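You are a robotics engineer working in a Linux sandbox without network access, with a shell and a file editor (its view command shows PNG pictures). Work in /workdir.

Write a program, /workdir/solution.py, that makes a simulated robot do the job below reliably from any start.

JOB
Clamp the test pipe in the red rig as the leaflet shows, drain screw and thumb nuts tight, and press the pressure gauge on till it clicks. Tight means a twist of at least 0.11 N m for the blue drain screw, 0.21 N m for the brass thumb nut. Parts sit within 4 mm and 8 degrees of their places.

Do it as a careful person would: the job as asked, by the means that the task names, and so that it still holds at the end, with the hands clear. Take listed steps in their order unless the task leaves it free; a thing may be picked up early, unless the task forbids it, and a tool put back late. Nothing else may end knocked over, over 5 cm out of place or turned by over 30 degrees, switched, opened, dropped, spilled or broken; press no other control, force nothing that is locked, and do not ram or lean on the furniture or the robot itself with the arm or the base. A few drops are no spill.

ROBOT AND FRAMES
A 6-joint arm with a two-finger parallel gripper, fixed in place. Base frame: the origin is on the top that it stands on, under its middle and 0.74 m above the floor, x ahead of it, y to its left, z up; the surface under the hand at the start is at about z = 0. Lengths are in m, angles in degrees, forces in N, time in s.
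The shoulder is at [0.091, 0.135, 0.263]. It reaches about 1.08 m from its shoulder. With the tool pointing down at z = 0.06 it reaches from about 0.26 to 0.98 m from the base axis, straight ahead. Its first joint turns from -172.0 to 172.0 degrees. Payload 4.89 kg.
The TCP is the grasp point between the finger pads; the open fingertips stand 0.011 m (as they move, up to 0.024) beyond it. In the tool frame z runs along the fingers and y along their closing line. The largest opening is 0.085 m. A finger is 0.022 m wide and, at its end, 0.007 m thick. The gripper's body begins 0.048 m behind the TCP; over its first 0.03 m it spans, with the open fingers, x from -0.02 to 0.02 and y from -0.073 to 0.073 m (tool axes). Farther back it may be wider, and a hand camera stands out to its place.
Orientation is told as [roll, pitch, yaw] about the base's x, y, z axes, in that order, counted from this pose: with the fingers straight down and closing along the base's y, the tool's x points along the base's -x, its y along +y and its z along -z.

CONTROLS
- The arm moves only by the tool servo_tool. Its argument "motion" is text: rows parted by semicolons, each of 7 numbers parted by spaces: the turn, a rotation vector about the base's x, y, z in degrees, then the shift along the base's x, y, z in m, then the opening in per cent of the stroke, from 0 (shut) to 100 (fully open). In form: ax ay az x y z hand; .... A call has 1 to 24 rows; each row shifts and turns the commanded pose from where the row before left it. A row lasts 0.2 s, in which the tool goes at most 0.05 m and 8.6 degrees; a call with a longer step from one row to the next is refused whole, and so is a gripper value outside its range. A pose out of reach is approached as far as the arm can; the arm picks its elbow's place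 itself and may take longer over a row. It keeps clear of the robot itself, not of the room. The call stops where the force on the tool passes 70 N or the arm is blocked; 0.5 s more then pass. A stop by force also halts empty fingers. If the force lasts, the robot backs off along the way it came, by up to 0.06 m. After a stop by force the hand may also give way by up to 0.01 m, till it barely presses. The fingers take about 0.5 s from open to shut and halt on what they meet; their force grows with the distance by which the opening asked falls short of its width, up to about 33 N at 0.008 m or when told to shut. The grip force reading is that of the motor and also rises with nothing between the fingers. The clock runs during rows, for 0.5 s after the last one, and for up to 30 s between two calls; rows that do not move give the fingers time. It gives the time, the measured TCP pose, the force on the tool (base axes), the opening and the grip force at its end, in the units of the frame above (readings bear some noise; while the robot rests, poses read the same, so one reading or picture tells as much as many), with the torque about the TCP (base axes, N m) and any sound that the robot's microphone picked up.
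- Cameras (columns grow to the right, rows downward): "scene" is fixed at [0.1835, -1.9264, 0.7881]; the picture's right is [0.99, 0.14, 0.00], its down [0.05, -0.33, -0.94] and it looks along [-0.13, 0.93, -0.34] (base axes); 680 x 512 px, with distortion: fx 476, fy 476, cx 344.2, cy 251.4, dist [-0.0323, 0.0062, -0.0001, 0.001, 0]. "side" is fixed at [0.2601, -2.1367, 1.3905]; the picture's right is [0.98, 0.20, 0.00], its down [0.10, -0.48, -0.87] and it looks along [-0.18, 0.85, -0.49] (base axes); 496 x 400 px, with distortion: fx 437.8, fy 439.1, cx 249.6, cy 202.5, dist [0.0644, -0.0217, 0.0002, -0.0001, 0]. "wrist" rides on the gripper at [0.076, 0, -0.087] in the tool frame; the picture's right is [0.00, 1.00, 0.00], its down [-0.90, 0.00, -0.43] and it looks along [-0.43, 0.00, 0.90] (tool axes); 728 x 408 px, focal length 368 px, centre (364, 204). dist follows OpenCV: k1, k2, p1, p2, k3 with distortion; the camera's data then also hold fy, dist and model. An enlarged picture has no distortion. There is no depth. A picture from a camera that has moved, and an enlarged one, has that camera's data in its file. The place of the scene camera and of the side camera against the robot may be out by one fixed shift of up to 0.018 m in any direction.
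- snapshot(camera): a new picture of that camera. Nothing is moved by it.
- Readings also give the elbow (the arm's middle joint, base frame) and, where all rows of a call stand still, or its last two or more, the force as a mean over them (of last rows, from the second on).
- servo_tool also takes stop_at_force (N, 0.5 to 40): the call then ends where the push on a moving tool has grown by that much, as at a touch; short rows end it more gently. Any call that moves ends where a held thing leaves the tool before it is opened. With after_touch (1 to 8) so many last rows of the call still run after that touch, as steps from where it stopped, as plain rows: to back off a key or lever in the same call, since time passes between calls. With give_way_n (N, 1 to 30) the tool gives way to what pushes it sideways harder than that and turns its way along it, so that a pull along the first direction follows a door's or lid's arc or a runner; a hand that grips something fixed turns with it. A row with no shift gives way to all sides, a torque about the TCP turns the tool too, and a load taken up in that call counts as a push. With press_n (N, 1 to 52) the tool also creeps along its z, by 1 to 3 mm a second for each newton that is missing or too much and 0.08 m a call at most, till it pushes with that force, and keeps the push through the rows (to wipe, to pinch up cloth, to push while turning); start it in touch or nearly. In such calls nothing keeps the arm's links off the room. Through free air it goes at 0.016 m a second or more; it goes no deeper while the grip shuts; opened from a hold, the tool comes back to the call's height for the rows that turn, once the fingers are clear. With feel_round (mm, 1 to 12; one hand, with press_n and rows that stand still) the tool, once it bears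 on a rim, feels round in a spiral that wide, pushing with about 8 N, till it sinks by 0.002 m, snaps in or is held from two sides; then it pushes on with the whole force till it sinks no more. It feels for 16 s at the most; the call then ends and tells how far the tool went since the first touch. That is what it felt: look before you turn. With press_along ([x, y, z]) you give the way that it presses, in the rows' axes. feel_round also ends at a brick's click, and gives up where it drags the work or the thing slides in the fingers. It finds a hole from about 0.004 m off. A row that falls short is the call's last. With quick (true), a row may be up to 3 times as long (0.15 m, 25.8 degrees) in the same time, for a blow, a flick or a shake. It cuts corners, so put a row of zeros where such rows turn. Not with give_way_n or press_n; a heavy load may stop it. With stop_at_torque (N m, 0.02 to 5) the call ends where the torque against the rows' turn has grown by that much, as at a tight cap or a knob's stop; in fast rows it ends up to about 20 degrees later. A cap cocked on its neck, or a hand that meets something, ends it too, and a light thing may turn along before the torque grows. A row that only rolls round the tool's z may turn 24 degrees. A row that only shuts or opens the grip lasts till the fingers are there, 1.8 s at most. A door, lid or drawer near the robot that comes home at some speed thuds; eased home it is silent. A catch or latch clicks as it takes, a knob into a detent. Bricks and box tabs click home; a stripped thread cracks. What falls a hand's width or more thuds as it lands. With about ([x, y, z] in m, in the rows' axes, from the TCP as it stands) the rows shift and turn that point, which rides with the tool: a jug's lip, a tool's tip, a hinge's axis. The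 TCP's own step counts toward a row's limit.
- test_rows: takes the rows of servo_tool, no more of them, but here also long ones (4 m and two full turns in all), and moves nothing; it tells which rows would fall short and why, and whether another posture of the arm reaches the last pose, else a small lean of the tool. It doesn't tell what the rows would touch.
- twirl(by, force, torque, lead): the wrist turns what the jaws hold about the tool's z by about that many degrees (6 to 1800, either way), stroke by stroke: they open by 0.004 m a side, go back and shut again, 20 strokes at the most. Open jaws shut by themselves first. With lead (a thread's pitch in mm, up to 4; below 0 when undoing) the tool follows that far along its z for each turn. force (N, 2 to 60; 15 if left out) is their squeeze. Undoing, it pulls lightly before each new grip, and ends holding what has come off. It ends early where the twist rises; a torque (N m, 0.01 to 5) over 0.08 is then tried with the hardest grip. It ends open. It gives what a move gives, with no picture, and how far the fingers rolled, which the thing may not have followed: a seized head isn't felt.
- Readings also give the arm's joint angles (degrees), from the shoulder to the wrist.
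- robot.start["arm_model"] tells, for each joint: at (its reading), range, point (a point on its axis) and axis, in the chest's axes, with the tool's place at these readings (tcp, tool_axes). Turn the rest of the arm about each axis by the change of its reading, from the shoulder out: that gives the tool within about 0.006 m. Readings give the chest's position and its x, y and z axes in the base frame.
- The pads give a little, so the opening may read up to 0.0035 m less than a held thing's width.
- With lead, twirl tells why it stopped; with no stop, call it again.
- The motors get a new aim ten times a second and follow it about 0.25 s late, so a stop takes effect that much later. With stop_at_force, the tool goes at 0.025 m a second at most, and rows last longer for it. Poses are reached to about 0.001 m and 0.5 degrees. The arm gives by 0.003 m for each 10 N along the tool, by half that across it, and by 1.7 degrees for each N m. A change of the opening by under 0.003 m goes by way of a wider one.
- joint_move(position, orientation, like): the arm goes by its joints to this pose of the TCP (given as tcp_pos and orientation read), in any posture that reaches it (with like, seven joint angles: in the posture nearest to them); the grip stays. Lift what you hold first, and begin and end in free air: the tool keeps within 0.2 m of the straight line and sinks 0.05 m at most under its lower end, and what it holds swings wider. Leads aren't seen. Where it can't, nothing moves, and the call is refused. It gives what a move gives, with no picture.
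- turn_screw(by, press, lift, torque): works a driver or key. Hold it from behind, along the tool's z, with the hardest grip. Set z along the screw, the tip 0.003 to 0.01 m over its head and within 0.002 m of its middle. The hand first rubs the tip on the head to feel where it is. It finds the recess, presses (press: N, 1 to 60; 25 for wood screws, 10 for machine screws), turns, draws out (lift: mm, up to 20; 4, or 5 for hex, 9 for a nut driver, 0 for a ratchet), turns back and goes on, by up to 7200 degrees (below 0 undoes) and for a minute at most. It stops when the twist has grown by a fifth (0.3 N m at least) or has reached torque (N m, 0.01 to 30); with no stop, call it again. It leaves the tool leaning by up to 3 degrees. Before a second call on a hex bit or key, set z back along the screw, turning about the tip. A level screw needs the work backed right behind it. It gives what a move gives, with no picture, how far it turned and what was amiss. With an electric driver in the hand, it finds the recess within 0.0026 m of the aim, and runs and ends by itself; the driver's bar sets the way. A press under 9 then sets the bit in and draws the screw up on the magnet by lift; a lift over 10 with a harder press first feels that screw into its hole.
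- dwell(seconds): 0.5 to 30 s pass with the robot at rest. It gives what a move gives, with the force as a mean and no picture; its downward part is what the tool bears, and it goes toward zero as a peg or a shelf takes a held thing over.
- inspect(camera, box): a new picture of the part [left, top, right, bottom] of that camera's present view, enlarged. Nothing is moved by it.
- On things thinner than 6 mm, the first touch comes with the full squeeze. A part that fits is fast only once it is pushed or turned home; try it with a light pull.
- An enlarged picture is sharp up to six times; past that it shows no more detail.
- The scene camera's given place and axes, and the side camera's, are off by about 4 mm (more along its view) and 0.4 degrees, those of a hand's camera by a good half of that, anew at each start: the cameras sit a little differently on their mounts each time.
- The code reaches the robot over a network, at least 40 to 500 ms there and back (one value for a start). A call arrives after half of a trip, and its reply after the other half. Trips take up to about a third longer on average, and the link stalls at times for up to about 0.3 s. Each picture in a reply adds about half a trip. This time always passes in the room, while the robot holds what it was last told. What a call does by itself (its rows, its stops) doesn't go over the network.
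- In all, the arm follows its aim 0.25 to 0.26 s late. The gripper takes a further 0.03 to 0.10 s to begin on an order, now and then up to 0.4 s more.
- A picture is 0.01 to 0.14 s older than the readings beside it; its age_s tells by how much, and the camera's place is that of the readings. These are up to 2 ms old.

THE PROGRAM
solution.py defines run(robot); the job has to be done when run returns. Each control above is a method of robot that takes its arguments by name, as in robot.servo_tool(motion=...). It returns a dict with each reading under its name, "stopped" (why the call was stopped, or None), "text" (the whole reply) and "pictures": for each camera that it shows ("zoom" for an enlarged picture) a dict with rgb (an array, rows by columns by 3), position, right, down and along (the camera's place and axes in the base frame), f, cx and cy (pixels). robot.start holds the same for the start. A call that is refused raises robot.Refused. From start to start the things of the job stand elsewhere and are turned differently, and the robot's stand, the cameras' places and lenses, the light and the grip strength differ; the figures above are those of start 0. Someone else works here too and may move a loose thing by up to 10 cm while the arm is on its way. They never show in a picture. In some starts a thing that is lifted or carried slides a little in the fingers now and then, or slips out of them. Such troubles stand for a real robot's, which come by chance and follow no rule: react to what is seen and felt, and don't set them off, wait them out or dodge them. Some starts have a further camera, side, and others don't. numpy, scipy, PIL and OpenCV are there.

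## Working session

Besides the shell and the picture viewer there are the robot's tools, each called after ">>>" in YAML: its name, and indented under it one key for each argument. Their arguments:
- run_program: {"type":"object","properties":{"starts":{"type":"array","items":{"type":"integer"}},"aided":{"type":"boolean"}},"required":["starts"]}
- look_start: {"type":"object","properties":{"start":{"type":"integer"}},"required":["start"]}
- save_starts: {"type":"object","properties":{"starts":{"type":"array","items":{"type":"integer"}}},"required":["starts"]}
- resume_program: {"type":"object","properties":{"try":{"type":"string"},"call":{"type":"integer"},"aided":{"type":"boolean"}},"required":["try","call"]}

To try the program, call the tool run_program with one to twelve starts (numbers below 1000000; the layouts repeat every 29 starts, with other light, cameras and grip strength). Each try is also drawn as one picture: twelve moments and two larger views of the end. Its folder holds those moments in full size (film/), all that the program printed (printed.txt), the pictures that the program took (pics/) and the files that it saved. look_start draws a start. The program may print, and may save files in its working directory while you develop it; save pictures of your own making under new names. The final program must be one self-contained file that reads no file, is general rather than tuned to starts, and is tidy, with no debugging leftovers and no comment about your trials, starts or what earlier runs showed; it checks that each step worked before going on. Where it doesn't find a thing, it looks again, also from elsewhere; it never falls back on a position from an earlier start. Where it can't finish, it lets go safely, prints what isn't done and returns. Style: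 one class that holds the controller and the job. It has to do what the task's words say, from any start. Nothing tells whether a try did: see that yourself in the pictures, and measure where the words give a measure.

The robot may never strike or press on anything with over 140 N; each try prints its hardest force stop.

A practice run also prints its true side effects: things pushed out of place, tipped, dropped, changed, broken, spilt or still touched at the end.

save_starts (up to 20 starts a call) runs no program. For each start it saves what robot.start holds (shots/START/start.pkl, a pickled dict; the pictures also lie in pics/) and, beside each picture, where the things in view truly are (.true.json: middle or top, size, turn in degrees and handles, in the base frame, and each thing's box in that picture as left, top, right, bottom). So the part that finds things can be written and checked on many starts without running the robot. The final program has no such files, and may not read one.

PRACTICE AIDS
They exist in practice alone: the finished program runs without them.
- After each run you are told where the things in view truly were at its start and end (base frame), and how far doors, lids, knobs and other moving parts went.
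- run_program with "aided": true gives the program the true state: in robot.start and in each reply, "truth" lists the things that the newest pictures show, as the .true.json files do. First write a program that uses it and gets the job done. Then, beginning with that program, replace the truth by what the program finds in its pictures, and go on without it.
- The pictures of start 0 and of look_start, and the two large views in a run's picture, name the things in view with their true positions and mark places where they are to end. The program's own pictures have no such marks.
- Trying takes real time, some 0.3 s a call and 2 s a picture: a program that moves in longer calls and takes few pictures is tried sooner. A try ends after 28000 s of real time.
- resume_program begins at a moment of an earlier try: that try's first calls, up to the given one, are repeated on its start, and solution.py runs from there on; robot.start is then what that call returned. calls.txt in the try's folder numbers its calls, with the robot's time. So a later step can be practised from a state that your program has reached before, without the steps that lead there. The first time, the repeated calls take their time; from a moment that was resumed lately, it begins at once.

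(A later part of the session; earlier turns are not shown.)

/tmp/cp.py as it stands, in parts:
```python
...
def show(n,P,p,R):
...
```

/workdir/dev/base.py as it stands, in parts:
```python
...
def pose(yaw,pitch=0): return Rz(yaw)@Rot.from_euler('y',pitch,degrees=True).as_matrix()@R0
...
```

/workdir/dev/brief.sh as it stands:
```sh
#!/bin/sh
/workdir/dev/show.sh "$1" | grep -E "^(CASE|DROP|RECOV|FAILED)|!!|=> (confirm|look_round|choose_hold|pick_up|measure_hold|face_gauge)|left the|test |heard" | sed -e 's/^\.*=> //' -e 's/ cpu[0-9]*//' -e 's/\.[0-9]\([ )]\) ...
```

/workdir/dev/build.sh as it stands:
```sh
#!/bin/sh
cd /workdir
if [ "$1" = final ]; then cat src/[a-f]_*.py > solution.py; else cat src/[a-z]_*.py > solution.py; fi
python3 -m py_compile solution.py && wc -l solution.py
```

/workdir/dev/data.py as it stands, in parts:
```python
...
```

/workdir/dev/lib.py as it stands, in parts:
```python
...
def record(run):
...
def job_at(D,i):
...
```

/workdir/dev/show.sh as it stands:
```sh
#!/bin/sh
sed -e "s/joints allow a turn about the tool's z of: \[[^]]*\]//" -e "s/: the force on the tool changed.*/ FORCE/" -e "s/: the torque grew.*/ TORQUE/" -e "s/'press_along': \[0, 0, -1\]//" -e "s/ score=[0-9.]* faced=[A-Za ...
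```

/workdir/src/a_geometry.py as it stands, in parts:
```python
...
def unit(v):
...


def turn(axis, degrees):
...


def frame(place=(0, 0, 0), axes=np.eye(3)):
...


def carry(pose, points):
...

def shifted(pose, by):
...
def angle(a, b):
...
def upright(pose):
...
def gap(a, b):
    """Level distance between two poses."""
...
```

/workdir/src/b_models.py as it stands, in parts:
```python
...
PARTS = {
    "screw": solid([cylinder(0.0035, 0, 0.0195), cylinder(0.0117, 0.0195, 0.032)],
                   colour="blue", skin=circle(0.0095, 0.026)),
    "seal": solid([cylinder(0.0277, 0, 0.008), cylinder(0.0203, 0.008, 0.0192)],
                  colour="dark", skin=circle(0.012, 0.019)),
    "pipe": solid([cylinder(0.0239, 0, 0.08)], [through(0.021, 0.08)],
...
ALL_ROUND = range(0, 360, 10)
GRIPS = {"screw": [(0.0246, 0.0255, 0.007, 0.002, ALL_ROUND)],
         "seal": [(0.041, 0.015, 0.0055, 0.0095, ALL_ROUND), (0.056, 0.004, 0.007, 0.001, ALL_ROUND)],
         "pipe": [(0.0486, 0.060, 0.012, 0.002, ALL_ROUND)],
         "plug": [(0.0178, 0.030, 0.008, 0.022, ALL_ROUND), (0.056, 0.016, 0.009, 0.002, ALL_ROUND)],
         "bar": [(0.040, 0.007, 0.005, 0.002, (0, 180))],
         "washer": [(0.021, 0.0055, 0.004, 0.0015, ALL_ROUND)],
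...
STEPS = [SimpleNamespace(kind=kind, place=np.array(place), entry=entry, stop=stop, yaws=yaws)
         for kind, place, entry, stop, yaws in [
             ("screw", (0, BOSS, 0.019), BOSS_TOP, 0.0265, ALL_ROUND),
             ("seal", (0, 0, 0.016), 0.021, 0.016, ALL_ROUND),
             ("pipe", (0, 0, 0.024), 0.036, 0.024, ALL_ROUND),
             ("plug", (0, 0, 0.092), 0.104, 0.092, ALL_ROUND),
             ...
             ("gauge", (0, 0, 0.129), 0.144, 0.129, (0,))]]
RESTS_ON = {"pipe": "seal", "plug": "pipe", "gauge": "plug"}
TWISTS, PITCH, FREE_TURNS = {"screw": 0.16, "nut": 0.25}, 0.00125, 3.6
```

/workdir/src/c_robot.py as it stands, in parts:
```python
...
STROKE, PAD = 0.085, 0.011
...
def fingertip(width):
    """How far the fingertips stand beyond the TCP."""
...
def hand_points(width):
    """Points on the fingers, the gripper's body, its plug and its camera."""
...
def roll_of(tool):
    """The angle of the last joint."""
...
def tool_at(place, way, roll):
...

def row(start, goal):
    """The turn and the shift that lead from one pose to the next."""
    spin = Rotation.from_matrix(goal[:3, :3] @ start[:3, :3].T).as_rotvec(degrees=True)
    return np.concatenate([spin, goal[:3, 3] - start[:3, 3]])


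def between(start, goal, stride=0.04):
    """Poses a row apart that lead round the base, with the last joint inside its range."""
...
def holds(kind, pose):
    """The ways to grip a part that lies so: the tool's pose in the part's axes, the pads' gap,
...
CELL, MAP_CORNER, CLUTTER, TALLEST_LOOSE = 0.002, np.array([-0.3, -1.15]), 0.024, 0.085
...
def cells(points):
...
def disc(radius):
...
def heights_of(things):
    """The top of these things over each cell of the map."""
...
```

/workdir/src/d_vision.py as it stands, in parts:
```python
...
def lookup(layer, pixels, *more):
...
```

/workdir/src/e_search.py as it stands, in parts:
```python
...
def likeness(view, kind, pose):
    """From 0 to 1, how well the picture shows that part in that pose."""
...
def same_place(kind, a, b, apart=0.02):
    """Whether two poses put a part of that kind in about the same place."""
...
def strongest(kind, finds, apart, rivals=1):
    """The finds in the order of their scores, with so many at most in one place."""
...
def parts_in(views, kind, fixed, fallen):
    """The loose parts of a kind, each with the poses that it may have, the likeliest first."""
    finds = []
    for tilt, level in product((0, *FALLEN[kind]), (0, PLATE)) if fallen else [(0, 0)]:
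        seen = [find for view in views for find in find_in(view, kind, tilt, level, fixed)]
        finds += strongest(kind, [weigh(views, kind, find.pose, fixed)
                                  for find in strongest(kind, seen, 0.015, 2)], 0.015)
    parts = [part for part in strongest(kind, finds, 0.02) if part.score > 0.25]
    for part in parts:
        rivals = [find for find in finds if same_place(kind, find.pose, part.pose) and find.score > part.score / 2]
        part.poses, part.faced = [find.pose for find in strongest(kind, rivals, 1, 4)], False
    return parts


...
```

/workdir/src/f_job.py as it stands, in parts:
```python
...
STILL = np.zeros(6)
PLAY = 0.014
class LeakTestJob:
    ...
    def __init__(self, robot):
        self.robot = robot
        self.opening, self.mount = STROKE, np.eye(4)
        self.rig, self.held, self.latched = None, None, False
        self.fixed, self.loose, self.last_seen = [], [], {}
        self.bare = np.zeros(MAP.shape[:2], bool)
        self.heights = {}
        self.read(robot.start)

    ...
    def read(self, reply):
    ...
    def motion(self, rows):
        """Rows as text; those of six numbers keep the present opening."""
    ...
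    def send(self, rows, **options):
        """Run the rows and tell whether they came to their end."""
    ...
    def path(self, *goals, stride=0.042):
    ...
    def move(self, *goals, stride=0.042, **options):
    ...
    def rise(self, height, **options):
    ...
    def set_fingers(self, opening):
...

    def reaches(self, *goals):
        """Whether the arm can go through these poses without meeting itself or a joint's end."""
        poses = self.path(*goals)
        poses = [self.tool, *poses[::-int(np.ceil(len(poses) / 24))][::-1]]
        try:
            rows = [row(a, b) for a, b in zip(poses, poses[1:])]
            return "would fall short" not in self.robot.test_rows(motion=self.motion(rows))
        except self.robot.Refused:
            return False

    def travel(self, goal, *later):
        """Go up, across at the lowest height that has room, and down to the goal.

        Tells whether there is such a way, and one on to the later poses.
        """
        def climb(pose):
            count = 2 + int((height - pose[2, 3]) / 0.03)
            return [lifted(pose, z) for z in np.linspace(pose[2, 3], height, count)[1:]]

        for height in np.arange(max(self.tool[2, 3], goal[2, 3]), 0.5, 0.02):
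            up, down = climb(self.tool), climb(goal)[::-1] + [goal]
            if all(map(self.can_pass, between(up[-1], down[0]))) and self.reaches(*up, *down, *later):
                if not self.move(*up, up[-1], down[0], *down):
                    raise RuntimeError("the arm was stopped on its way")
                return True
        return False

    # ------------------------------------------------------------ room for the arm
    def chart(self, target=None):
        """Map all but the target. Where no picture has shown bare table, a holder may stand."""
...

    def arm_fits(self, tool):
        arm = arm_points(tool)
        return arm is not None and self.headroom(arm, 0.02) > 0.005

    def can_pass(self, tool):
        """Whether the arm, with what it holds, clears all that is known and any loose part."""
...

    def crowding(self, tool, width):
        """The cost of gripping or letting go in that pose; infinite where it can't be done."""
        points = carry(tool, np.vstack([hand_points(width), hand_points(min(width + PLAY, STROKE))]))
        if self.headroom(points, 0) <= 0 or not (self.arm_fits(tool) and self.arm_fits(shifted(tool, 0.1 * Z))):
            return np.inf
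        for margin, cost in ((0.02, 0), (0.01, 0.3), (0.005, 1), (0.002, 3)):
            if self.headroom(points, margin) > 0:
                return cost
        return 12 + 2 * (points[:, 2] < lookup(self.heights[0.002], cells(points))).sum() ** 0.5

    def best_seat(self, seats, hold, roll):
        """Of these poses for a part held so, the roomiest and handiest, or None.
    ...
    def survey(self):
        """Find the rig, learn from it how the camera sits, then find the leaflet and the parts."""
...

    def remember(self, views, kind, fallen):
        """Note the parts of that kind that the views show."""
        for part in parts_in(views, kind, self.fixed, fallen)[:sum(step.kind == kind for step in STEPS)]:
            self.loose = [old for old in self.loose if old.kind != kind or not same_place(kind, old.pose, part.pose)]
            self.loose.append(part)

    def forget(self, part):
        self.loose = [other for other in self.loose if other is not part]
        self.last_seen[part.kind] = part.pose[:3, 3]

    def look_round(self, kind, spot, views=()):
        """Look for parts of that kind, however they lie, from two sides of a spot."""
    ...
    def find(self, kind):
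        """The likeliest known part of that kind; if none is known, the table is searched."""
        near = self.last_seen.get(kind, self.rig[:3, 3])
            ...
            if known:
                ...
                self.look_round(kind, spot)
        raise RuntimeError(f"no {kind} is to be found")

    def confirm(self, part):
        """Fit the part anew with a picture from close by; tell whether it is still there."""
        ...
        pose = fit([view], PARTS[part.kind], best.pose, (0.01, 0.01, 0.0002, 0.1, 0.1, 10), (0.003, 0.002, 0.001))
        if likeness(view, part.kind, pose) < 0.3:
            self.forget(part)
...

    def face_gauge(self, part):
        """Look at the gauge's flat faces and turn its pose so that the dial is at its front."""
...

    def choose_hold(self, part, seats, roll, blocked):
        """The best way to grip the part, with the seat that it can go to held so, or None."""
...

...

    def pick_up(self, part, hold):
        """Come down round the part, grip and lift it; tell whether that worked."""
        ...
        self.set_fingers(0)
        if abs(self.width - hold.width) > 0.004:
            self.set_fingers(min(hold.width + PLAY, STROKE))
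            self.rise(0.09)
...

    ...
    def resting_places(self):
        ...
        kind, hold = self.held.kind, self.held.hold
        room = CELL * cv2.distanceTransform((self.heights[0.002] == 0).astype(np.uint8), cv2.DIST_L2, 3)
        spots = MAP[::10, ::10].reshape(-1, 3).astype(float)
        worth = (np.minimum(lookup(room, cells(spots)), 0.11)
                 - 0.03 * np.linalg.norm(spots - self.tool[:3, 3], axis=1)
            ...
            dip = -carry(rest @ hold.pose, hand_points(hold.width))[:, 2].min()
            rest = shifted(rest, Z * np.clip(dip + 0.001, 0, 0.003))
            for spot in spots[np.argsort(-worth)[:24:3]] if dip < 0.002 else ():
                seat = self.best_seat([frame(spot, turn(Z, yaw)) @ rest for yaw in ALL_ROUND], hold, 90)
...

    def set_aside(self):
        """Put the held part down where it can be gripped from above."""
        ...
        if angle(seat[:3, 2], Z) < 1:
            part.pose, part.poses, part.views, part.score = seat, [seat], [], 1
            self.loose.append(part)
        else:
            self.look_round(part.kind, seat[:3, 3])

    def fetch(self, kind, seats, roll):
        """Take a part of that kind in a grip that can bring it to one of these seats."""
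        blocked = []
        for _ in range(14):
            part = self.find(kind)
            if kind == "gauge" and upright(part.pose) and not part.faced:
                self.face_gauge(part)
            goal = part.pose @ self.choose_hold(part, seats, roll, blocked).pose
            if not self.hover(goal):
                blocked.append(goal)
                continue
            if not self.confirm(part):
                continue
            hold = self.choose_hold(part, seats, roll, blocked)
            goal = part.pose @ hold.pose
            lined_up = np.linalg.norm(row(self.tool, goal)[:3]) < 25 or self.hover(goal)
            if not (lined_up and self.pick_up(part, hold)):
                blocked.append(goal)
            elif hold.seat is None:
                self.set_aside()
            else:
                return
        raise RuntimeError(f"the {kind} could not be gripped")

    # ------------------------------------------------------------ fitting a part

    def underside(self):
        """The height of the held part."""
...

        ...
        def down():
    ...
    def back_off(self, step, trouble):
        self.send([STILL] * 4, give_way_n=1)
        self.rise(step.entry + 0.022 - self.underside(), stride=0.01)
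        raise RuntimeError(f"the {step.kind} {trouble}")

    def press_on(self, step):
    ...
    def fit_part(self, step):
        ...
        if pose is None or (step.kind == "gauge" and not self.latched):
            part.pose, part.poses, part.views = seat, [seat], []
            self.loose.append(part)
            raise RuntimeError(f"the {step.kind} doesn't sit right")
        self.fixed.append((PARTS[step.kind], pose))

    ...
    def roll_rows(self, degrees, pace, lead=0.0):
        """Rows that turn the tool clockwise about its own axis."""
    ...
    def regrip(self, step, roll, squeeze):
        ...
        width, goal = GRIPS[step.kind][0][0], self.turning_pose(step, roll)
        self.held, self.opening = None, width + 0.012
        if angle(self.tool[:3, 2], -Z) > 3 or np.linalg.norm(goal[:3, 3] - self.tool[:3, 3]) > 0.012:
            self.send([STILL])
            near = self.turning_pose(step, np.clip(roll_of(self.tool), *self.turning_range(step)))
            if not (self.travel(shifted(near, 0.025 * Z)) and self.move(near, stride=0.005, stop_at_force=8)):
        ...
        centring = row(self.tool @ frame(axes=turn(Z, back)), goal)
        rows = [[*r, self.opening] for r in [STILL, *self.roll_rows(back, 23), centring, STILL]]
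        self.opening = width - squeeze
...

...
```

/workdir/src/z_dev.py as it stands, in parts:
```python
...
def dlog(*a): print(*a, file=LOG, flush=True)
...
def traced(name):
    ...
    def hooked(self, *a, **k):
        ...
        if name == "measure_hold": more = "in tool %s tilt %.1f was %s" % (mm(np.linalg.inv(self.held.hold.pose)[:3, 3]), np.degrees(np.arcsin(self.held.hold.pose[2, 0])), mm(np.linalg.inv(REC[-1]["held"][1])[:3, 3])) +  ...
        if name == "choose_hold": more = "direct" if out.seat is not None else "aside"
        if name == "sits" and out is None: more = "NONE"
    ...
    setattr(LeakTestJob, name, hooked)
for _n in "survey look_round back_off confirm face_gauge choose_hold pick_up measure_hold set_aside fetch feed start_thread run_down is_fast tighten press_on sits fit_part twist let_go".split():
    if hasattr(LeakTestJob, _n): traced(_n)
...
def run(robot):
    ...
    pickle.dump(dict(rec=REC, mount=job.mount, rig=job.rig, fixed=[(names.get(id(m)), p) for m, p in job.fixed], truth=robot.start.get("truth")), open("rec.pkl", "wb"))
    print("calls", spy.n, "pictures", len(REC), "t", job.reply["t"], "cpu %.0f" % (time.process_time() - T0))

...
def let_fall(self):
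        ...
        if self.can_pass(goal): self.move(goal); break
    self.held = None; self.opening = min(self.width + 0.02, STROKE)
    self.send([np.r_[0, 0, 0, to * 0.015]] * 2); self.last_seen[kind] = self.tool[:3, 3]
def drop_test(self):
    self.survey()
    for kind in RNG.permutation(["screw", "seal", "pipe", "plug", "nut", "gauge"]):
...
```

```bash
cd /workdir; export OMP_NUM_THREADS=1 OPENBLAS_NUM_THREADS=1; cat > /tmp/ed.py <<'E'
def sub(f,a,b):
    s=open(f).read(); assert s.count(a)==1,(f,a,s.count(a)); open(f,'w').write(s.replace(a,b))
def cut(f,a,b,new):
    s=open(f).read(); assert s.count(a)==1,(f,a,s.count(a)); i=s.index(a); j=s.index(b,i); open(f,'w').write(s[:i]+new+s[j:])
J='/workdir/src/f_job.py'
E
python3 - <<'E'
exec(open('/tmp/ed.py').read())
cut(J,'    def reaches(self','    def travel','''    def shortfalls(self, *goals):
        """Whether the arm would meet itself or a joint's end on the way through these poses,
        and whether it would do so in the last one."""
        poses = self.path(*goals)
        poses = [self.tool, *poses[::-int(np.ceil(len(poses) / 24))][::-1]]
        try:
            reply = self.robot.test_rows(motion=self.motion([row(a, b) for a, b in zip(poses, poses[1:])]))
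        except self.robot.Refused:
            return True, False
        short = re.findall(r"\\d+", "".join(re.findall(r"would fall short: ([^(]*)", reply["text"])))
        return bool(short), str(len(poses) - 1) in short

''')
sub(J,'''            if all(map(self.can_pass, between(up[-1], down[0]))) and self.reaches(*up, *down, *later):
                if not self.move(*up, up[-1], down[0], *down):
                    raise RuntimeError("the arm was stopped on its way")
                return True
        return False
''','''            if all(map(self.can_pass, between(up[-1], down[0]))):
                on_the_way, at_the_end = self.shortfalls(*up, *down, *later)
                if at_the_end:
                    break
                if not on_the_way:
                    if not self.move(*up, up[-1], down[0], *down):
                        raise RuntimeError("the arm was stopped on its way")
                    return True
        return False
''')
sub(J,'''    def crowding(self, tool, width):''','''    def crowding(self, tool, width, play=PLAY):''')
sub(J,'hand_points(min(width + PLAY, STROKE))]))','hand_points(min(width + play, STROKE))]))')
sub(J,'''    def arm_fits(self, tool):''','''    def room(self):
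        """For each cell of the map, how far it is from the nearest thing."""
        return CELL * cv2.distanceTransform((self.heights[0.002] == 0).astype(np.uint8), cv2.DIST_L2, 3)

    def arm_fits(self, tool):''')
sub(J,'''        room = CELL * cv2.distanceTransform((self.heights[0.002] == 0).astype(np.uint8), cv2.DIST_L2, 3)
        spots''','''        spots''')
sub(J,'lookup(room, cells(spots))','lookup(self.room(), cells(spots))')
sub(J,'self.fixed, self.loose, self.last_seen = [], [], {}','self.fixed, self.loose, self.out_of_reach, self.last_seen = [], [], [], {}')
cut(J,'    def remember(self','    def forget','''    def remember(self, views, kind, fallen):
        """Note the parts of that kind that the views show."""
        parts = [part for part in parts_in(views, kind, self.fixed, fallen)
                 if not any(same_place(kind, old.pose, part.pose) for old in self.out_of_reach if old.kind == kind)]
        for part in parts[:sum(step.kind == kind for step in STEPS)]:
            self.loose = [old for old in self.loose if old.kind != kind or not same_place(kind, old.pose, part.pose)]
            self.loose.append(part)

''')
sub(J,'if likeness(view, part.kind, pose) < 0.3:','if likeness(view, part.kind, pose) < part.bar:')
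sub('src/e_search.py','''        part.poses, part.faced = [find.pose for find in strongest(kind, rivals, 1, 4)], False''','''        part.poses = [find.pose for find in strongest(kind, rivals, 1, 4)]
        part.searched, part.faced = fallen, False''')
sub(J,'< part.bar:','< (0.3 if part.searched else 0.65):')
cut(J,'    def choose_hold(self','    def pick_up','''    def rank_holds(self, part, failed):
        """The ways to grip the part that have room, the best first."""
        self.chart(part)
        options = list(holds(part.kind, part.pose))
        for hold in options:
            tool = part.pose @ hold.pose
            failures = sum(gap(old, tool) < 0.01 and np.linalg.norm(row(old, tool)[:3]) < 25 for old in failed)
            hold.cost = (self.crowding(tool, hold.width) + hold.lean / 6 + hold.offset * 40 + 6 * failures
                         + 4 * (hold.width != GRIPS[part.kind][0][0]) + abs(roll_of(tool) - roll_of(self.tool)) / 400)
            hold.seat, hold.may_fit = None, (hold.lean < 25 and hold.offset < 0.03
                                             and hold.width == GRIPS[part.kind][0][0]
                                             and (part.kind != "gauge" or part.faced))
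        return sorted((hold for hold in options if hold.cost < np.inf), key=lambda hold: hold.cost)

    def choose_hold(self, options, seats, roll):
        """Of the good options, one in which the part can go straight to a seat; else the best."""
        for hold in options[:40]:
            if hold.may_fit and hold.cost < options[0].cost + 6:
                hold.seat = self.best_seat(seats, hold, roll)
                hold.may_fit = hold.seat is not None
                if hold.may_fit:
                    return hold
        return options[0]

    def approach(self, part, seats, roll, failed):
        """Bring the open hand over the best grip that the arm gets to: that grip, or None."""
        options, self.opening = self.rank_holds(part, failed), STROKE
        while options:
            hold = self.choose_hold(options, seats, roll)
            goal = part.pose @ hold.pose
            lined_up = gap(self.tool, goal) < 0.015 and np.linalg.norm(row(self.tool, goal)[:3]) < 25
            if (lined_up and not any(self.shortfalls(goal))) or self.travel(over(goal), goal):
                return hold
            options = [other for other in options if angle(other.pose[:3, 2], hold.pose[:3, 2]) > 6]
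        return None

    def drag_out(self, part):
        """Press the shut fingers on a part that can't be gripped and draw it towards free table."""
        self.chart(part)
        room, body = self.room(), carry(part.pose, PARTS[part.kind].edges[:, :3])
        tops = heights_of([(PARTS[part.kind], part.pose)])

        def worth(shift):
            rubs = [lookup(self.heights[0.002], cells(body + shift * share)) > body[:, 2] for share in (0.3, 0.6, 1)]
            return np.minimum(lookup(room, cells(body + shift)) / 0.04, 1).mean() - 3 * np.mean(rubs)

        spots = carry(part.pose, [(x, 0, GRIPS[part.kind][-1][1]) for x in PRESS_AT.get(part.kind, (0,))])
        spots[:, 2] = lookup(cv2.dilate(tops, disc(0.008)), cells(spots)) + fingertip(0)
        tools = [tool_at(spot, -Z, roll) for spot in spots for roll in range(-150, 151, 15)]
        for shift in sorted((0.05 * turn(Z, yaw) @ X for yaw in ALL_ROUND), key=worth)[:-13:-1]:
            costs = [sum(self.crowding(shifted(tool, shift * share), 0, 0) for share in (0, 0.5, 1)) for tool in tools]
            tool = tools[np.argmin(costs)]
            if min(costs) < np.inf and self.travel(over(tool), tool, shifted(tool, shift)):
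                self.set_fingers(0)
                self.move(shifted(tool, -0.006 * Z), stride=0.005, stop_at_force=4)
                self.send([np.r_[0, 0, 0, shift / 12]] * 12, press_n=7)
                self.rise(0.09)
                self.forget(part)
                self.look_round(part.kind, tool[:3, 3] + shift)
                return True
        return False

''')
sub(J,'''        if abs(self.width - hold.width) > 0.004:
            self.set_fingers(min''','''        if abs(self.width - hold.width) > 0.0023:
            self.set_fingers(min''')
cut(J,'    def fetch(self','    # ------------------------------------------------------------ fitting','''    def fetch(self, kind, seats, roll):
        """Take a part of that kind in a grip that can bring it to one of these seats."""
        failed = []
        for _ in range(14):
            part = self.find(kind)
            if kind == "gauge" and upright(part.pose) and not part.faced:
                self.face_gauge(part)
            hold = self.approach(part, seats, roll, failed)
            if hold and not self.confirm(part):
                continue
            hold = hold and len(failed) < 4 and self.approach(part, seats, roll, failed)
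            if not hold:
                failed = []
                if not self.drag_out(part):
                    self.forget(part)
                    self.out_of_reach.append(part)
            elif not self.pick_up(part, hold):
                failed.append(part.pose @ hold.pose)
            elif hold.seat is None:
                self.set_aside()
            else:
                return
        raise RuntimeError(f"the {kind} could not be gripped")

''')
sub(J,'''            rest = shifted(rest, Z * np.clip(dip + 0.001, 0, 0.003))
            for spot in spots[np.argsort(-worth)[:24:3]] if dip < 0.002 else ():''','''            rest = shifted(rest, Z * max(dip + 0.001, 0))
            for spot in spots[np.argsort(-worth)[:24:3]] if dip < (0.007 if tilt else 0.002) else ():''')
sub(J,'''            part.pose, part.poses, part.views, part.score = seat, [seat], [], 1
            self.loose.append(part)
''','''            self.expect(part, seat)
''')
sub(J,'''            part.pose, part.poses, part.views = seat, [seat], []
            self.loose.append(part)
''','''            self.expect(part, seat)
''')
sub(J,'''    def forget(self, part):''','''    def expect(self, part, pose):
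        """Note where a part was let go."""
        part.pose, part.poses, part.views, part.score, part.searched = pose, [pose], [], 1, False
        self.loose.append(part)

    def forget(self, part):''')
sub(J,'''        self.rise(step.entry + 0.022 - self.underside(), stride=0.01)
''','''        self.rise(step.entry + 0.022 - self.underside(), stride=0.01)
        self.held.hold.seat = None
''')
sub(J,'''        self.held, self.opening = None, width + 0.012
        if angle(self.tool[:3, 2], -Z) > 3 or np.linalg.norm(goal[:3, 3] - self.tool[:3, 3]) > 0.012:
            self.send([STILL])
''','''        self.held = None
        self.set_fingers(width + 0.012)
        if angle(self.tool[:3, 2], -Z) > 3 or np.linalg.norm(goal[:3, 3] - self.tool[:3, 3]) > 0.012:
''')
sub(J,'''for r in [STILL, *self.roll_rows(back, 23), centring, STILL]]''','''for r in [*self.roll_rows(back, 23), centring, STILL]]''')
sub('src/c_robot.py','''def row(start, goal):''','''def over(tool):
    """The pose above a grip from which the camera shows the part."""
    return shifted(tool, Z * max(0.125 - tool[2, 3], 0.07))


def row(start, goal):''')
sub('src/b_models.py','''RESTS_ON = ''','''PRESS_AT = {"bar": (-0.068, -0.035, 0.035, 0.068)}
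RESTS_ON = ''')
sub('src/z_dev.py','''face_gauge choose_hold pick_up''','''face_gauge approach drag_out pick_up''')
sub('src/z_dev.py','''if name == "choose_hold": more = "direct" if out.seat''','''if name == "approach": more = "NONE" if out is None else "direct" if out.seat''')
sub('src/z_dev.py','''"cpu %.0f" % (time.process_time() - T0))''','''"cpu %.0f" % (time.process_time() - T0), "MB", __import__("resource").getrusage(0).ru_maxrss >> 10)''')
E
sed -i 's/choose_hold/approach/g; s/|measure_hold|/|measure_hold|drag_out|/' dev/brief.sh; grep -n "reaches(\|hover" src/*.py; sed -n '/def find(self/,/def confirm/p' src/f_job.py | head -3
```

```text
    def find(self, kind):
        """The likeliest known part of that kind; if none is known, the table is searched."""
        near = self.last_seen.get(kind, self.rig[:3, 3])
```

```bash
cd /workdir; export OMP_NUM_THREADS=1 OPENBLAS_NUM_THREADS=1; python3 - <<'E'
exec(open('/tmp/ed.py').read())
sub(J,'''            if not hold:
                failed = []
''','''            if not hold and not part.searched:
                self.forget(part)
                self.look_round(kind, part.pose[:3, 3])
            elif not hold:
                failed = []
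''')
sub(J,'''        raise RuntimeError(f"no {kind} is to be found")''','''        self.out_of_reach = []
        raise RuntimeError(f"no {kind} is to be found within reach")''')
s=open('src/z_dev.py').read()
s=s[:s.index('MODE = ')]+'''MODE = "drop"
RNG = np.random.default_rng()
def let_fall(self):
    kind = self.held.kind; dlog("DROP", kind)
    self.rise(0.09)
    to = unit((self.rig[:3, 3] - self.tool[:3, 3]) * (1, 1, 0))
    tip = RNG.uniform(0, 15) if kind not in ("screw", "pipe") else RNG.uniform(10, 40)
    for _ in range(30):
        goal = frame(self.tool[:3, 3] + Z * RNG.uniform(0, 0.09) + to * RNG.uniform(-0.02, 0.03), turn(turn(Z, RNG.uniform(0, 360)) @ X, tip) @ self.tool[:3, :3])
        if self.can_pass(goal): self.move(goal); break
    self.held = None; self.opening = min(self.width + 0.02, STROKE)
    self.send([np.r_[0, 0, 0, to * 0.025]] * 2); self.last_seen[kind] = self.tool[:3, 3]
def drop_test(self):
    self.survey()
    for kind, how in [("bar", "drag"), ("pipe", "drop"), ("screw", "drop"), ("screw", "drag"), ("washer", "drag"), ("gauge", "drop"), ("bar", "drop")]:
        self.dev_kind = kind; step = [s for s in STEPS if s.kind == kind][0]
        seats = [frame(carry(self.rig, step.place), self.rig[:3, :3] @ turn(Z, yaw)) for yaw in step.yaws]
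        dlog("CASE", kind, how)
        try:
            if how == "drop":
                self.fetch(kind, seats, 0); let_fall(self)
                if kind == "pipe": self.drag_out(self.find(kind))
            else:
                self.drag_out(self.find(kind))
            self.fetch(kind, seats, 0); dlog("RECOVERED", kind); self.set_aside()
        except RuntimeError as e:
            dlog("FAILED", kind, e); print("FAILED", kind, e)
            self.held = None; self.set_fingers(STROKE); self.rise(0.05)
'''
open('src/z_dev.py','w').write(s)
E
cat > dev/t17.py <<'E'
from lib import *
for run,kind in (('022_start2','bar'),('022_start18','screw'),('022_start6','pipe')):
    D=record(run); job=job_at(D,len(D['rec'])-1)
    job.fixed=D['things']
    part=[p for p in job.loose if p.kind==kind]
    if kind!='bar':
        t0=time.time()
        part=parts_in([r['view'] for r in (D['rec'][-2:] if kind=='screw' else D['rec'][16:18])],kind,job.fixed,True); job.loose=[p for p in job.loose if p.kind!=kind]+part[:1]
        print([(p.score,p.pose[:3,3]) for p in part],time.time()-t0)
    part=part[0]
    job.travel=lambda *a: print('travel',carry(np.linalg.inv(job.rig),[p[:3,3] for p in a]),roll_of(a[1]),job.crowding(a[1],0,0))
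    t0=time.time(); job.drag_out(part); print(time.time()-t0, len(job.rank_holds(part,[])))
D=record('022_start18'); print([(p.score,angle(p.pose[:3,2],Z)) for p in parts_in([r['view'] for r in D['rec'][11:13]],'screw',D['things'][:2],True)])
E
python3 dev/t17.py | awk '/^travel/{n++; if(n>2){getline;getline;next}} !/^travel|^ \[/{n=0} {print}'; dev/build.sh
```

```text
travel [[0.1109 0.0682 0.125 ]
 [0.1109 0.0682 0.0455]
 [0.1607 0.0639 0.0455]] -119.99999999999999 0
travel [[0.1109 0.0682 0.125 ]
 [0.1109 0.0682 0.0455]
 [0.1607 0.0726 0.0455]] -119.99999999999999 0
3.036188840866089 0
[(np.float64(0.36950409019628955), array([ 0.5436, -0.4379,  0.0118]))] 1.162635326385498
travel [[0.0967 0.0965 0.125 ]
 [0.0967 0.0965 0.0479]
 [0.145  0.0837 0.0479]] -150.0 0
travel [[0.0967 0.0965 0.125 ]
 [0.0967 0.0965 0.0479]
 [0.142  0.0755 0.0479]] -150.0 0
0.9648456573486328 0
[(np.float64(0.4555051979809626), array([ 0.4016, -0.394 ,  0.024 ]))] 2.2814087867736816
travel [[-0.1032  0.1047  0.1422]
 [-0.1032  0.1047  0.0722]
 [-0.1514  0.1177  0.0722]] -150.0 0
travel [[-0.1032  0.1047  0.1422]
 [-0.1032  0.1047  0.0722]
 [-0.1484  0.1259  0.0722]] -150.0 0
0.7411055564880371 18
[(np.float64(0.40490206848043425), np.float64(179.99900844124))]
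1601 solution.py
```

>>> run_program:
  starts: [2,11,21,18,6,22]
  aided: true

```text
start 2: the program ran to its end; ended at 1899 s after 2112 calls; force stops 1, the hardest at 70 N; side effects: leak gauge on the floor; leak gauge broken; leak gauge was dropped, not set down; leak pipe was dropped, not set down; leak bar was dropped, not set down; picture: runs/023_start2/film.png
truly, at the start (base frame, m): black seal middle [0.196, -0.476, 0.01], turned 8.0 degrees; test pipe middle [0.24, -0.285, 0.04], turned -25.0 degrees; orange plug middle [0.354, -0.19, 0.026], turned 101.0 degrees; clamp bar middle [0.482, -0.386, 0.015], turned -53.0 degrees; black washer middle [0.42, -0.584, 0.004], turned 112.0 degrees; black washer middle [0.257, -0.384, 0.004], turned -147.0 degrees; blue drain screw middle [0.311, -0.307, 0.017], turned 20.0 degrees; brass thumb nut middle [0.564, -0.428, 0.008], turned 117.0 degrees; brass thumb nut middle [0.383, -0.278, 0.008], turned -24.0 degrees; pressure gauge middle [0.294, -0.538, 0.039], turned -156.0 degrees; leaflet middle [0.602, -0.198, 0.133], turned -50.0 degrees
truly, at the end (base frame, m): black seal middle [0.196, -0.476, 0.01], turned 8.0 degrees; test pipe middle [0.067, -0.393, 0.024], turned -8.0 degrees; orange plug middle [0.354, -0.19, 0.026], turned 101.0 degrees; clamp bar middle [0.32, -0.651, 0.006], turned -170.0 degrees; black washer middle [0.501, -0.59, 0.004], turned 34.0 degrees; black washer middle [0.257, -0.384, 0.004], turned -147.0 degrees; blue drain screw middle [0.304, -0.343, 0.013], turned -120.0 degrees; brass thumb nut middle [0.564, -0.428, 0.008], turned 117.0 degrees; brass thumb nut middle [0.383, -0.278, 0.008], turned -24.0 degrees; pressure gauge middle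 [-0.051, -0.579, -0.719], turned 66.0 degrees
FAILED pipe the arm was stopped on its way
FAILED screw the screw could not be gripped
FAILED screw no screw is to be found within reach
FAILED gauge the gauge has left the fingers
calls 2112 pictures 144 t 1898.5 cpu 250 MB 409

start 11: the program ran to its end; ended at 985 s after 842 calls; force stops 0; side effects: none; picture: runs/023_start11/film.png
truly, at the start (base frame, m): black seal middle [0.245, -0.279, 0.01], turned -17.0 degrees; test pipe middle [0.062, -0.309, 0.04], turned 37.0 degrees; orange plug middle [0.39, -0.255, 0.026], turned 156.0 degrees; clamp bar middle [0.562, -0.383, 0.013], turned -30.0 degrees; black washer middle [0.408, -0.578, 0.004], turned 43.0 degrees; black washer middle [0.58, -0.573, 0.004], turned -137.0 degrees; blue drain screw middle [0.312, -0.219, 0.017], turned 95.0 degrees; brass thumb nut middle [0.27, -0.48, 0.008], turned 44.0 degrees; brass thumb nut middle [0.314, -0.655, 0.008], turned -35.0 degrees; pressure gauge middle [0.496, -0.61, 0.039], turned -30.0 degrees; leaflet middle [0.677, -0.233, 0.133], turned -46.0 degrees
truly, at the end (base frame, m): black seal middle [0.245, -0.279, 0.01], turned -17.0 degrees; test pipe middle [-0.024, -0.314, 0.024], turned 104.0 degrees; orange plug middle [0.39, -0.255, 0.026], turned 156.0 degrees; clamp bar middle [0.148, -0.397, 0.006], turned 166.0 degrees; black washer middle [0.408, -0.578, 0.004], turned 43.0 degrees; black washer middle [0.599, -0.47, 0.004], turned -166.0 degrees; blue drain screw middle [0.197, -0.591, 0.017], turned -114.0 degrees; brass thumb nut middle [0.27, -0.48, 0.008], turned 44.0 degrees; brass thumb nut middle [0.314, -0.655, 0.008], turned -35.0 degrees; pressure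 gauge middle [0.521, -0.57, 0.039], turned 30.0 degrees
FAILED pipe the arm was stopped on its way
FAILED bar the bar has left the fingers
calls 842 pictures 73 t 984.4 cpu 113 MB 417

start 21: the program ran to its end; ended at 1775 s after 1550 calls; force stops 2, the hardest at 78 N; side effects: roller leaflet tipped; roller leaflet was pushed out of place; leak gauge was dropped, not set down; leak bar was dropped, not set down; leak pipe was dropped, not set down; picture: runs/023_start21/film.png
truly, at the start (base frame, m): black seal middle [0.223, -0.544, 0.01], turned -65.0 degrees; test pipe middle [0.144, -0.248, 0.04], turned -53.0 degrees; orange plug middle [0.325, -0.296, 0.026], turned -144.0 degrees; clamp bar middle [0.652, -0.614, 0.013], turned -51.0 degrees; blue drain screw middle [0.28, -0.381, 0.017], turned -145.0 degrees; brass thumb nut middle [0.47, -0.629, 0.008], turned 99.0 degrees; brass thumb nut middle [0.552, -0.541, 0.008], turned 106.0 degrees; pressure gauge middle [0.649, -0.503, 0.039], turned 150.0 degrees
truly, at the end (base frame, m): black seal middle [0.223, -0.544, 0.01], turned -65.0 degrees; test pipe middle [0.102, -0.272, 0.024], turned -89.0 degrees; orange plug middle [0.325, -0.296, 0.026], turned -144.0 degrees; clamp bar middle [0.3, -0.689, 0.006], turned 10.0 degrees; black washer middle [0.685, -0.629, 0.004], turned -26.0 degrees; blue drain screw middle [0.182, -0.395, 0.01], turned 22.0 degrees; brass thumb nut middle [0.47, -0.629, 0.008], turned 99.0 degrees; brass thumb nut middle [0.552, -0.541, 0.008], turned 106.0 degrees; pressure gauge middle [0.08, -0.552, 0.039], turned -10.0 degrees
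FAILED pipe no pipe is to be found within reach
FAILED screw there is no room to put the screw down
FAILED screw the screw could not be gripped
calls 1550 pictures 190 t 1775.3 cpu 218 MB 455

start 18: the program ran to its end; ended at 4359 s after 8296 calls; force stops 0; side effects: none; picture: runs/023_start18/film.png
truly, at the start (base frame, m): black seal middle [0.27, -0.344, 0.01], turned 138.0 degrees; test pipe middle [0.359, -0.076, 0.04], turned 132.0 degrees; orange plug middle [0.346, -0.284, 0.026], turned -146.0 degrees; clamp bar middle [0.513, -0.364, 0.018], turned -45.0 degrees; black washer middle [0.535, -0.314, 0.004], turned -20.0 degrees; black washer middle [0.651, -0.576, 0.004], turned -157.0 degrees; blue drain screw middle [0.161, -0.383, 0.017], turned 12.0 degrees; brass thumb nut middle [0.27, -0.472, 0.008], turned -21.0 degrees; brass thumb nut middle [0.566, -0.607, 0.008], turned 105.0 degrees; pressure gauge middle [0.663, -0.48, 0.039], turned 33.0 degrees; leaflet middle [0.64, -0.225, 0.133], turned -46.0 degrees
truly, at the end (base frame, m): black seal middle [0.27, -0.344, 0.01], turned 138.0 degrees; test pipe middle [0.142, -0.509, 0.04], turned -19.0 degrees; orange plug middle [0.346, -0.284, 0.026], turned -146.0 degrees; clamp bar middle [0.34, -0.65, 0.006], turned -170.0 degrees; black washer middle [0.535, -0.314, 0.004], turned -20.0 degrees; black washer middle [0.651, -0.576, 0.004], turned -157.0 degrees; blue drain screw middle [0.082, -0.394, 0.013], turned -10.0 degrees; brass thumb nut middle [0.27, -0.472, 0.008], turned -22.0 degrees; brass thumb nut middle [0.566, -0.607, 0.008], turned 105.0 degrees; pressure gauge middle [0.663, -0.48, 0.039], turned 33.0 degrees
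FAILED screw there is no room to put the screw down
FAILED screw no screw is to be found within reach
FAILED washer the arm was stopped on its way
FAILED gauge no gauge is to be found within reach
FAILED bar no bar is to be found within reach
calls 8296 pictures 38 t 4359.2 cpu 379 MB 361

start 6: the program ran to its end; ended at 3240 s after 13048 calls; force stops 0; side effects: none; picture: runs/023_start6/film.png
truly, at the start (base frame, m): black seal middle [0.471, -0.647, 0.01], turned 4.0 degrees; test pipe middle [0.407, -0.282, 0.04], turned -106.0 degrees; orange plug middle [0.21, -0.4, 0.026], turned 125.0 degrees; clamp bar middle [0.526, -0.431, 0.014], turned 33.0 degrees; black washer middle [0.581, -0.497, 0.004], turned -92.0 degrees; black washer middle [0.286, -0.648, 0.004], turned 128.0 degrees; blue drain screw middle [0.315, -0.165, 0.017], turned 154.0 degrees; brass thumb nut middle [0.543, -0.553, 0.008], turned 109.0 degrees; brass thumb nut middle [0.623, -0.539, 0.008], turned 90.0 degrees; pressure gauge middle [0.596, -0.835, 0.039], turned -45.0 degrees; leaflet middle [0.633, -0.258, 0.133], turned -46.0 degrees
truly, at the end (base frame, m): black seal middle [0.471, -0.647, 0.01], turned 4.0 degrees; test pipe middle [0.335, -0.198, 0.024], turned -28.0 degrees; orange plug middle [0.21, -0.4, 0.026], turned 125.0 degrees; clamp bar middle [0.178, -0.549, 0.006], turned -180.0 degrees; black washer middle [0.581, -0.497, 0.004], turned -92.0 degrees; black washer middle [0.286, -0.648, 0.004], turned 128.0 degrees; blue drain screw middle [0.063, -0.416, 0.01], turned 157.0 degrees; brass thumb nut middle [0.543, -0.553, 0.008], turned 109.0 degrees; brass thumb nut middle [0.623, -0.539, 0.008], turned 90.0 degrees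; pressure gauge middle [0.596, -0.835, 0.039], turned -45.0 degrees
FAILED pipe the pipe has left the fingers
FAILED screw no screw is to be found within reach
FAILED screw no screw is to be found within reach
FAILED washer the arm was stopped on its way
FAILED gauge no gauge is to be found within reach
FAILED bar no bar is to be found within reach
calls 13048 pictures 30 t 3240.1 cpu 627 MB 368

start 22: the program ran to its end; ended at 692 s after 479 calls; force stops 0; side effects: leak pipe was dropped, not set down; leak gauge was dropped, not set down; leak bar was dropped, not set down; picture: runs/023_start22/film.png
truly, at the start (base frame, m): black seal middle [0.263, -0.453, 0.01], turned -44.0 degrees; test pipe middle [0.382, -0.367, 0.04], turned -116.0 degrees; orange plug middle [0.397, -0.169, 0.026], turned 117.0 degrees; clamp bar middle [0.714, -0.432, 0.006], turned 49.0 degrees; black washer middle [0.844, -0.214, 0.004], turned -25.0 degrees; black washer middle [0.596, -0.124, 0.004], turned 105.0 degrees; blue drain screw middle [0.416, -0.501, 0.017], turned -172.0 degrees; brass thumb nut middle [0.597, -0.473, 0.008], turned 126.0 degrees; brass thumb nut middle [0.898, -0.193, 0.008], turned -179.0 degrees; pressure gauge middle [0.744, -0.293, 0.039], turned 134.0 degrees; leaflet middle [0.52, 0.009, 0.133], turned 0.0 degrees
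truly, at the end (base frame, m): black seal middle [0.264, -0.46, 0.01], turned -43.0 degrees; test pipe middle [0.12, -0.429, 0.04], turned 130.0 degrees; orange plug middle [0.397, -0.169, 0.026], turned 117.0 degrees; clamp bar middle [0.502, -0.57, 0.006], turned 30.0 degrees; black washer middle [0.844, -0.214, 0.004], turned -25.0 degrees; black washer middle [0.182, -0.57, 0.004], turned -27.0 degrees; blue drain screw middle [0.34, -0.569, 0.017], turned 119.0 degrees; brass thumb nut middle [0.597, -0.473, 0.008], turned 126.0 degrees; brass thumb nut middle [0.898, -0.193, 0.008], turned -179.0 degrees; pressure gauge middle [0.72, -0.25, 0.039], turned 59.0 degrees
calls 479 pictures 55 t 691.4 cpu 72 MB 361
```

```bash
cd /workdir; for s in 18 6 11 2; do echo "== $s"; dev/show.sh runs/023_start$s/log.txt | grep -v "test would" | grep -B4 -m1 "was stopped on its way" | cut -c1-330; done; echo == 18 first oddity; grep -n -m3 -E "out of reach|stopped in row [0-9]*: the arm|blocked" runs/023_start18/log.txt | cut -c1-500
```

```text
== 18
=> drag_out False cpu140
fetch washer [36] 0
.approach {washer (650.4 -576.4 0.0)y1 t0.0} [36] 0 [0]
 #2873 t1730 servo24 (83.8 -383.1 98.1) o [0.2 0.2 -99.1] j -7.8 F [0.3 -0.9 0.7] T [-0.02 0.01 0.0] w85.2 g0 out of reach approached as far as the arm can: row 1 (row 1: the arm would meet the robots body; short by 0.027 m and 0.0 degrees)
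..!! approach RuntimeError(the arm was stopped on its way)
== 6
.look_round washer (582.6 -497.7 0.0)
.=> look_round None {washer (286.4 -648.5 0.0)y1 t0.0}[0] TRUE [((581.0 -497.0 0.0) -92.0 0) ((286.0 -648.0 0.0) 128.0 0)] cpu319
.approach {washer (286.4 -648.5 0.0)y1 t0.0} [36] 0 [0]
 #7982 t2064 servo24 (62.0 -417.9 105.3) o [0.2 33.0 -110.0] j 0.9 F [-0.3 -0.3 0.2] T [-0.01 -0.01 -0.02] w85.5 g0 out of reach approached as far as the arm can: row 1 (row 1: the arm would meet the robots body; short by 0.021 m and 0.0 degrees)
..!! approach RuntimeError(the arm was stopped on its way)
== 11
 #470 look 41 look_at
.=> look_round None {pipe (-262.7 171.8 24.0)y99 t90.0}[90 90] TRUE [((-24.0 -314.0 24.0) 104.0 90)] cpu79
.approach {pipe (-262.7 171.8 24.0)y99 t90.0} [36] 0 [0]
 #506 t502 servo24 (-126.7 -479.5 266.3) o [-9.9 67.0 -123.9] j 0.6 F [-0.5 -0.2 0.4] T [0.01 0.02 0.01] w85.5 g0 out of reach approached as far as the arm can: row 5 (row 5: the arm would meet the robots body; short by 0.013 m and 0.0 degrees)
..!! approach RuntimeError(the arm was stopped on its way)
== 2
..look_round pipe (60.0 -430.0 24.0)
 #1562 t1004 servo14 (53.5 -598.4 142.8) o [-21.9 65.2 -120.1] j 7.7 F [-0.12 0.07 1.0] T [-0.01 0.04 0.02] w85.3 g0
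 #1563 look 60 look_at
 #1579 t1013 servo14 (46.8 -474.5 219.3) o [-0.9 30.6 -112.6] j 3.4 F [-0.4 0.4 0.0] T [-0.01 0.01 -0.01] w85.3 g0 out of reach approached as far as the arm can: row 11 (row 11: the arm would meet the robots body; short by 0.015 m and 4.0 degrees)
...!! look_round RuntimeError(the arm was stopped on its way)
== 18 first oddity
2552:    #2418 t1506 servo2  (83.8 -383.1 98.2)  o [0.2, 0.2, -99.1] j -7.8 F [0.3, -0.7, -0.3] T [0.0, -0.02, 0.0] w85.2 g0 out of reach, approached as far as the arm can: row 1 (row 1: the arm would meet the robot's body; short by 0.017 m and 0.0 degrees)
3011:    #2873 t1730 servo24  (83.8 -383.1 98.1)  o [0.2, 0.2, -99.1] j -7.8 F [0.3, -0.9, 0.7] T [-0.02, 0.01, 0.0] w85.2 g0 out of reach, approached as far as the arm can: row 1 (row 1: the arm would meet the robot's body; short by 0.027 m and 0.0 degrees)
3016:    #2875 t1732 servo2  (83.8 -383.1 98.1)  o [0.2, 0.2, -99.1] j -7.8 F [0.0, 0.5, 0.1] T [0.01, -0.02, 0.02] w85.2 g0 out of reach, approached as far as the arm can: row 1 (row 1: the arm would meet the robot's body; short by 0.024 m and 0.0 degrees)
```

```bash
cd /workdir; for s in 21 2; do echo "== $s"; dev/show.sh runs/023_start$s/log.txt | grep -v "test would" | grep -B7 -A3 -E "passed|70 N|over [0-9]* N" | cut -c1-300 | head -30; done
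```

```text
== 21
 #375 look 34 confirm
.=> confirm True {pipe (-270.5 142.9 15.7)y1 t1.2} TRUE [((102.0 -272.0 24.0) -89.0 90)] cpu67
.drag_out {pipe (-270.5 142.9 15.7)y1 t1.2}
 #377 t365 servo24 (-269.2 144.0 191.0) o [5.2 -5.9 -128.6] j -101.0 F [0.0 -0.2 0.4] T [0.01 -0.01 -0.01] w85.4 g0
 #378 t368 servo10 (-271.3 142.2 189.8) o [0.1 -0.2 -75.2] j -149.9 F [0.18 -0.18 0.11] T [0.01 0.0 0.01] w85.4 g0
 #379 t370 servo1 (-271.3 142.2 189.7) o [0.1 -0.2 -75.2] j -149.9 F [-0.03 0.25 0.08] T [0.03 -0.02 0.0] w0.1 g36
 #380 t373 servo16 {stop_at_force: 4} (-270.8 141.9 113.9) o [0.1 -0.2 -75.2] j -149.9 F [-0.4 0.1 1.0] T [0.01 -0.01 0.0] w0.1 g36
 #381 t376 servo12 {press_n: 7} (-272.8 150.9 108.1) o [0.5 -3.0 -73.5] j -153.1 F [3.6 -2.3 2.9] T [-0.03 -0.01 0.05] w0.1 g0 stopped in row 9: the force on the tool passed its limit at 78 N (the readings are from after the stop); the commanded pose is now the measured one
 #382 t377 servo3 (-271.6 151.0 198.0) o [0.4 -2.5 -73.9] j -152.8 F [0.4 -0.3 -0.2] T [-0.01 -0.02 -0.03] w0.1 g0
..look_round pipe (-288.0 188.7 120.2)
 #384 t383 servo24 (-351.7 230.5 206.9) o [-3.0 37.4 138.1] j -1.3 F [-0.9 0.8 1.0] T [-0.02 -0.03 -0.03] w85.2 g0
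--
 #1406 t1511 servo2 (151.7 -366.2 264.3) o [9.2 7.5 -98.8] j -3.9 F [0.1 0.3 0.4] T [0.0 -0.02 0.01] w85.2 g0
CASE washer drag
drag_out {washer (369.6 -213.3 0.0)y-0 t0.0}
 #1408 t1517 servo24 (334.9 -260.2 263.8) o [-1.1 -2.0 52.8] j -118.6 F [-0.3 -0.5 -0.5] T [-0.02 -0.02 0.02] w85.2 g0
 #1409 t1520 servo12 (367.2 -213.3 126.2) o [0.2 -0.2 94.3] j -150.1 F [0.0 0.5 -0.2] T [0.0 -0.01 0.01] w85.2 g0
 #1410 t1522 servo1 (367.1 -213.3 126.4) o [0.1 -0.2 94.3] j -150.1 F [0.05 -0.08 0.02] T [0.01 -0.03 -0.01] w0.1 g36
 #1411 t1526 servo21 {stop_at_force: 4} (369.6 -213.6 31.9) o [0.1 -0.1 94.8] j -150.3 F [-0.7 0.0 1.6] T [-0.03 -0.04 0.01] w0.1 g35 stopped in row 21 FORCE
 #1412 t1528 servo12 {press_n: 7} (381.0 -223.4 32.0) o [0.2 -0.2 94.8] j -149.7 F [-0.4 -0.9 1.6] T [-0.04 0.01 -0.02] w0.1 g34 stopped in row 5: the force on the tool passed its limit at 70 N (the readings are from after the stop); the commanded pose is now the measured one
 #1413 t1529 servo3 (380.2 -222.8 122.3) o [0.1 -0.1 94.8] j -149.7 F [0.8 -0.4 -0.9] T [-0.01 -0.01 0.01] w0.1 g35
.look_round washer (407.9 -245.4 32.3)
 #1415 t1535 servo24 (452.0 -287.9 206.9) o [8.3 31.3 -34.2] j -14.9 F [-1.3 -0.5 0.5] T [0.02 0.0 0.01] w85.2 g0
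== 2
 #1783 t1428 servo3 {stop_at_force: 15} (515.8 -448.7 40.4) u23.6 o [0.2 -0.2 -58.1] j 1.4 F [-0.6 0.1 0.4] T [-0.03 -0.03 0.0] w24.7 g35
.=> pick_up True cpu148
.set_aside
 #1785 t1434 servo24 (66.2 -413.6 123.6) u97.4 o [-0.2 24.4 -110.1] j 1.6 F [-0.2 -0.3 0.1] T [-0.01 -0.03 -0.02] w24.7 g35
..measure_hold
 #1786 look 93 measure_hold
..=> measure_hold None in tool (-26.7 0.1 16.4) tilt 89.1 was (-26.2 0.0 16.9) base (60.2 -430.1 97.6)y70 t64.7 TRUE [((65.0 -416.0 105.0) 10.0 65)] cpu148
 #1787 t1436 servo2 (65.7 -413.3 71.6) u45.8 o [0.1 23.8 -109.9] j 1.3 F [0.5 0.3 0.9] T [-0.03 0.04 0.03] w24.7 g35 stopped in row 2: the force on the tool passed its limit at 70 N (the readings are from after the stop); the commanded pose is now the measured one
 #1788 t1437 servo24 {stop_at_force: 3} (65.3 -413.3 71.6) u45.8 o [0.1 23.8 -109.9] j 1.2 F [0.6 0.6 0.4] T [0.02 0.0 -0.02] w24.7 g34 stopped in row 2 FORCE
..let_go
 #1789 t1438 servo1 (65.3 -413.2 71.5) o [0.1 23.8 -109.9] j 1.2 F [0.02 0.16 0.0] T [-0.01 -0.03 -0.02] w38.8 g0
```

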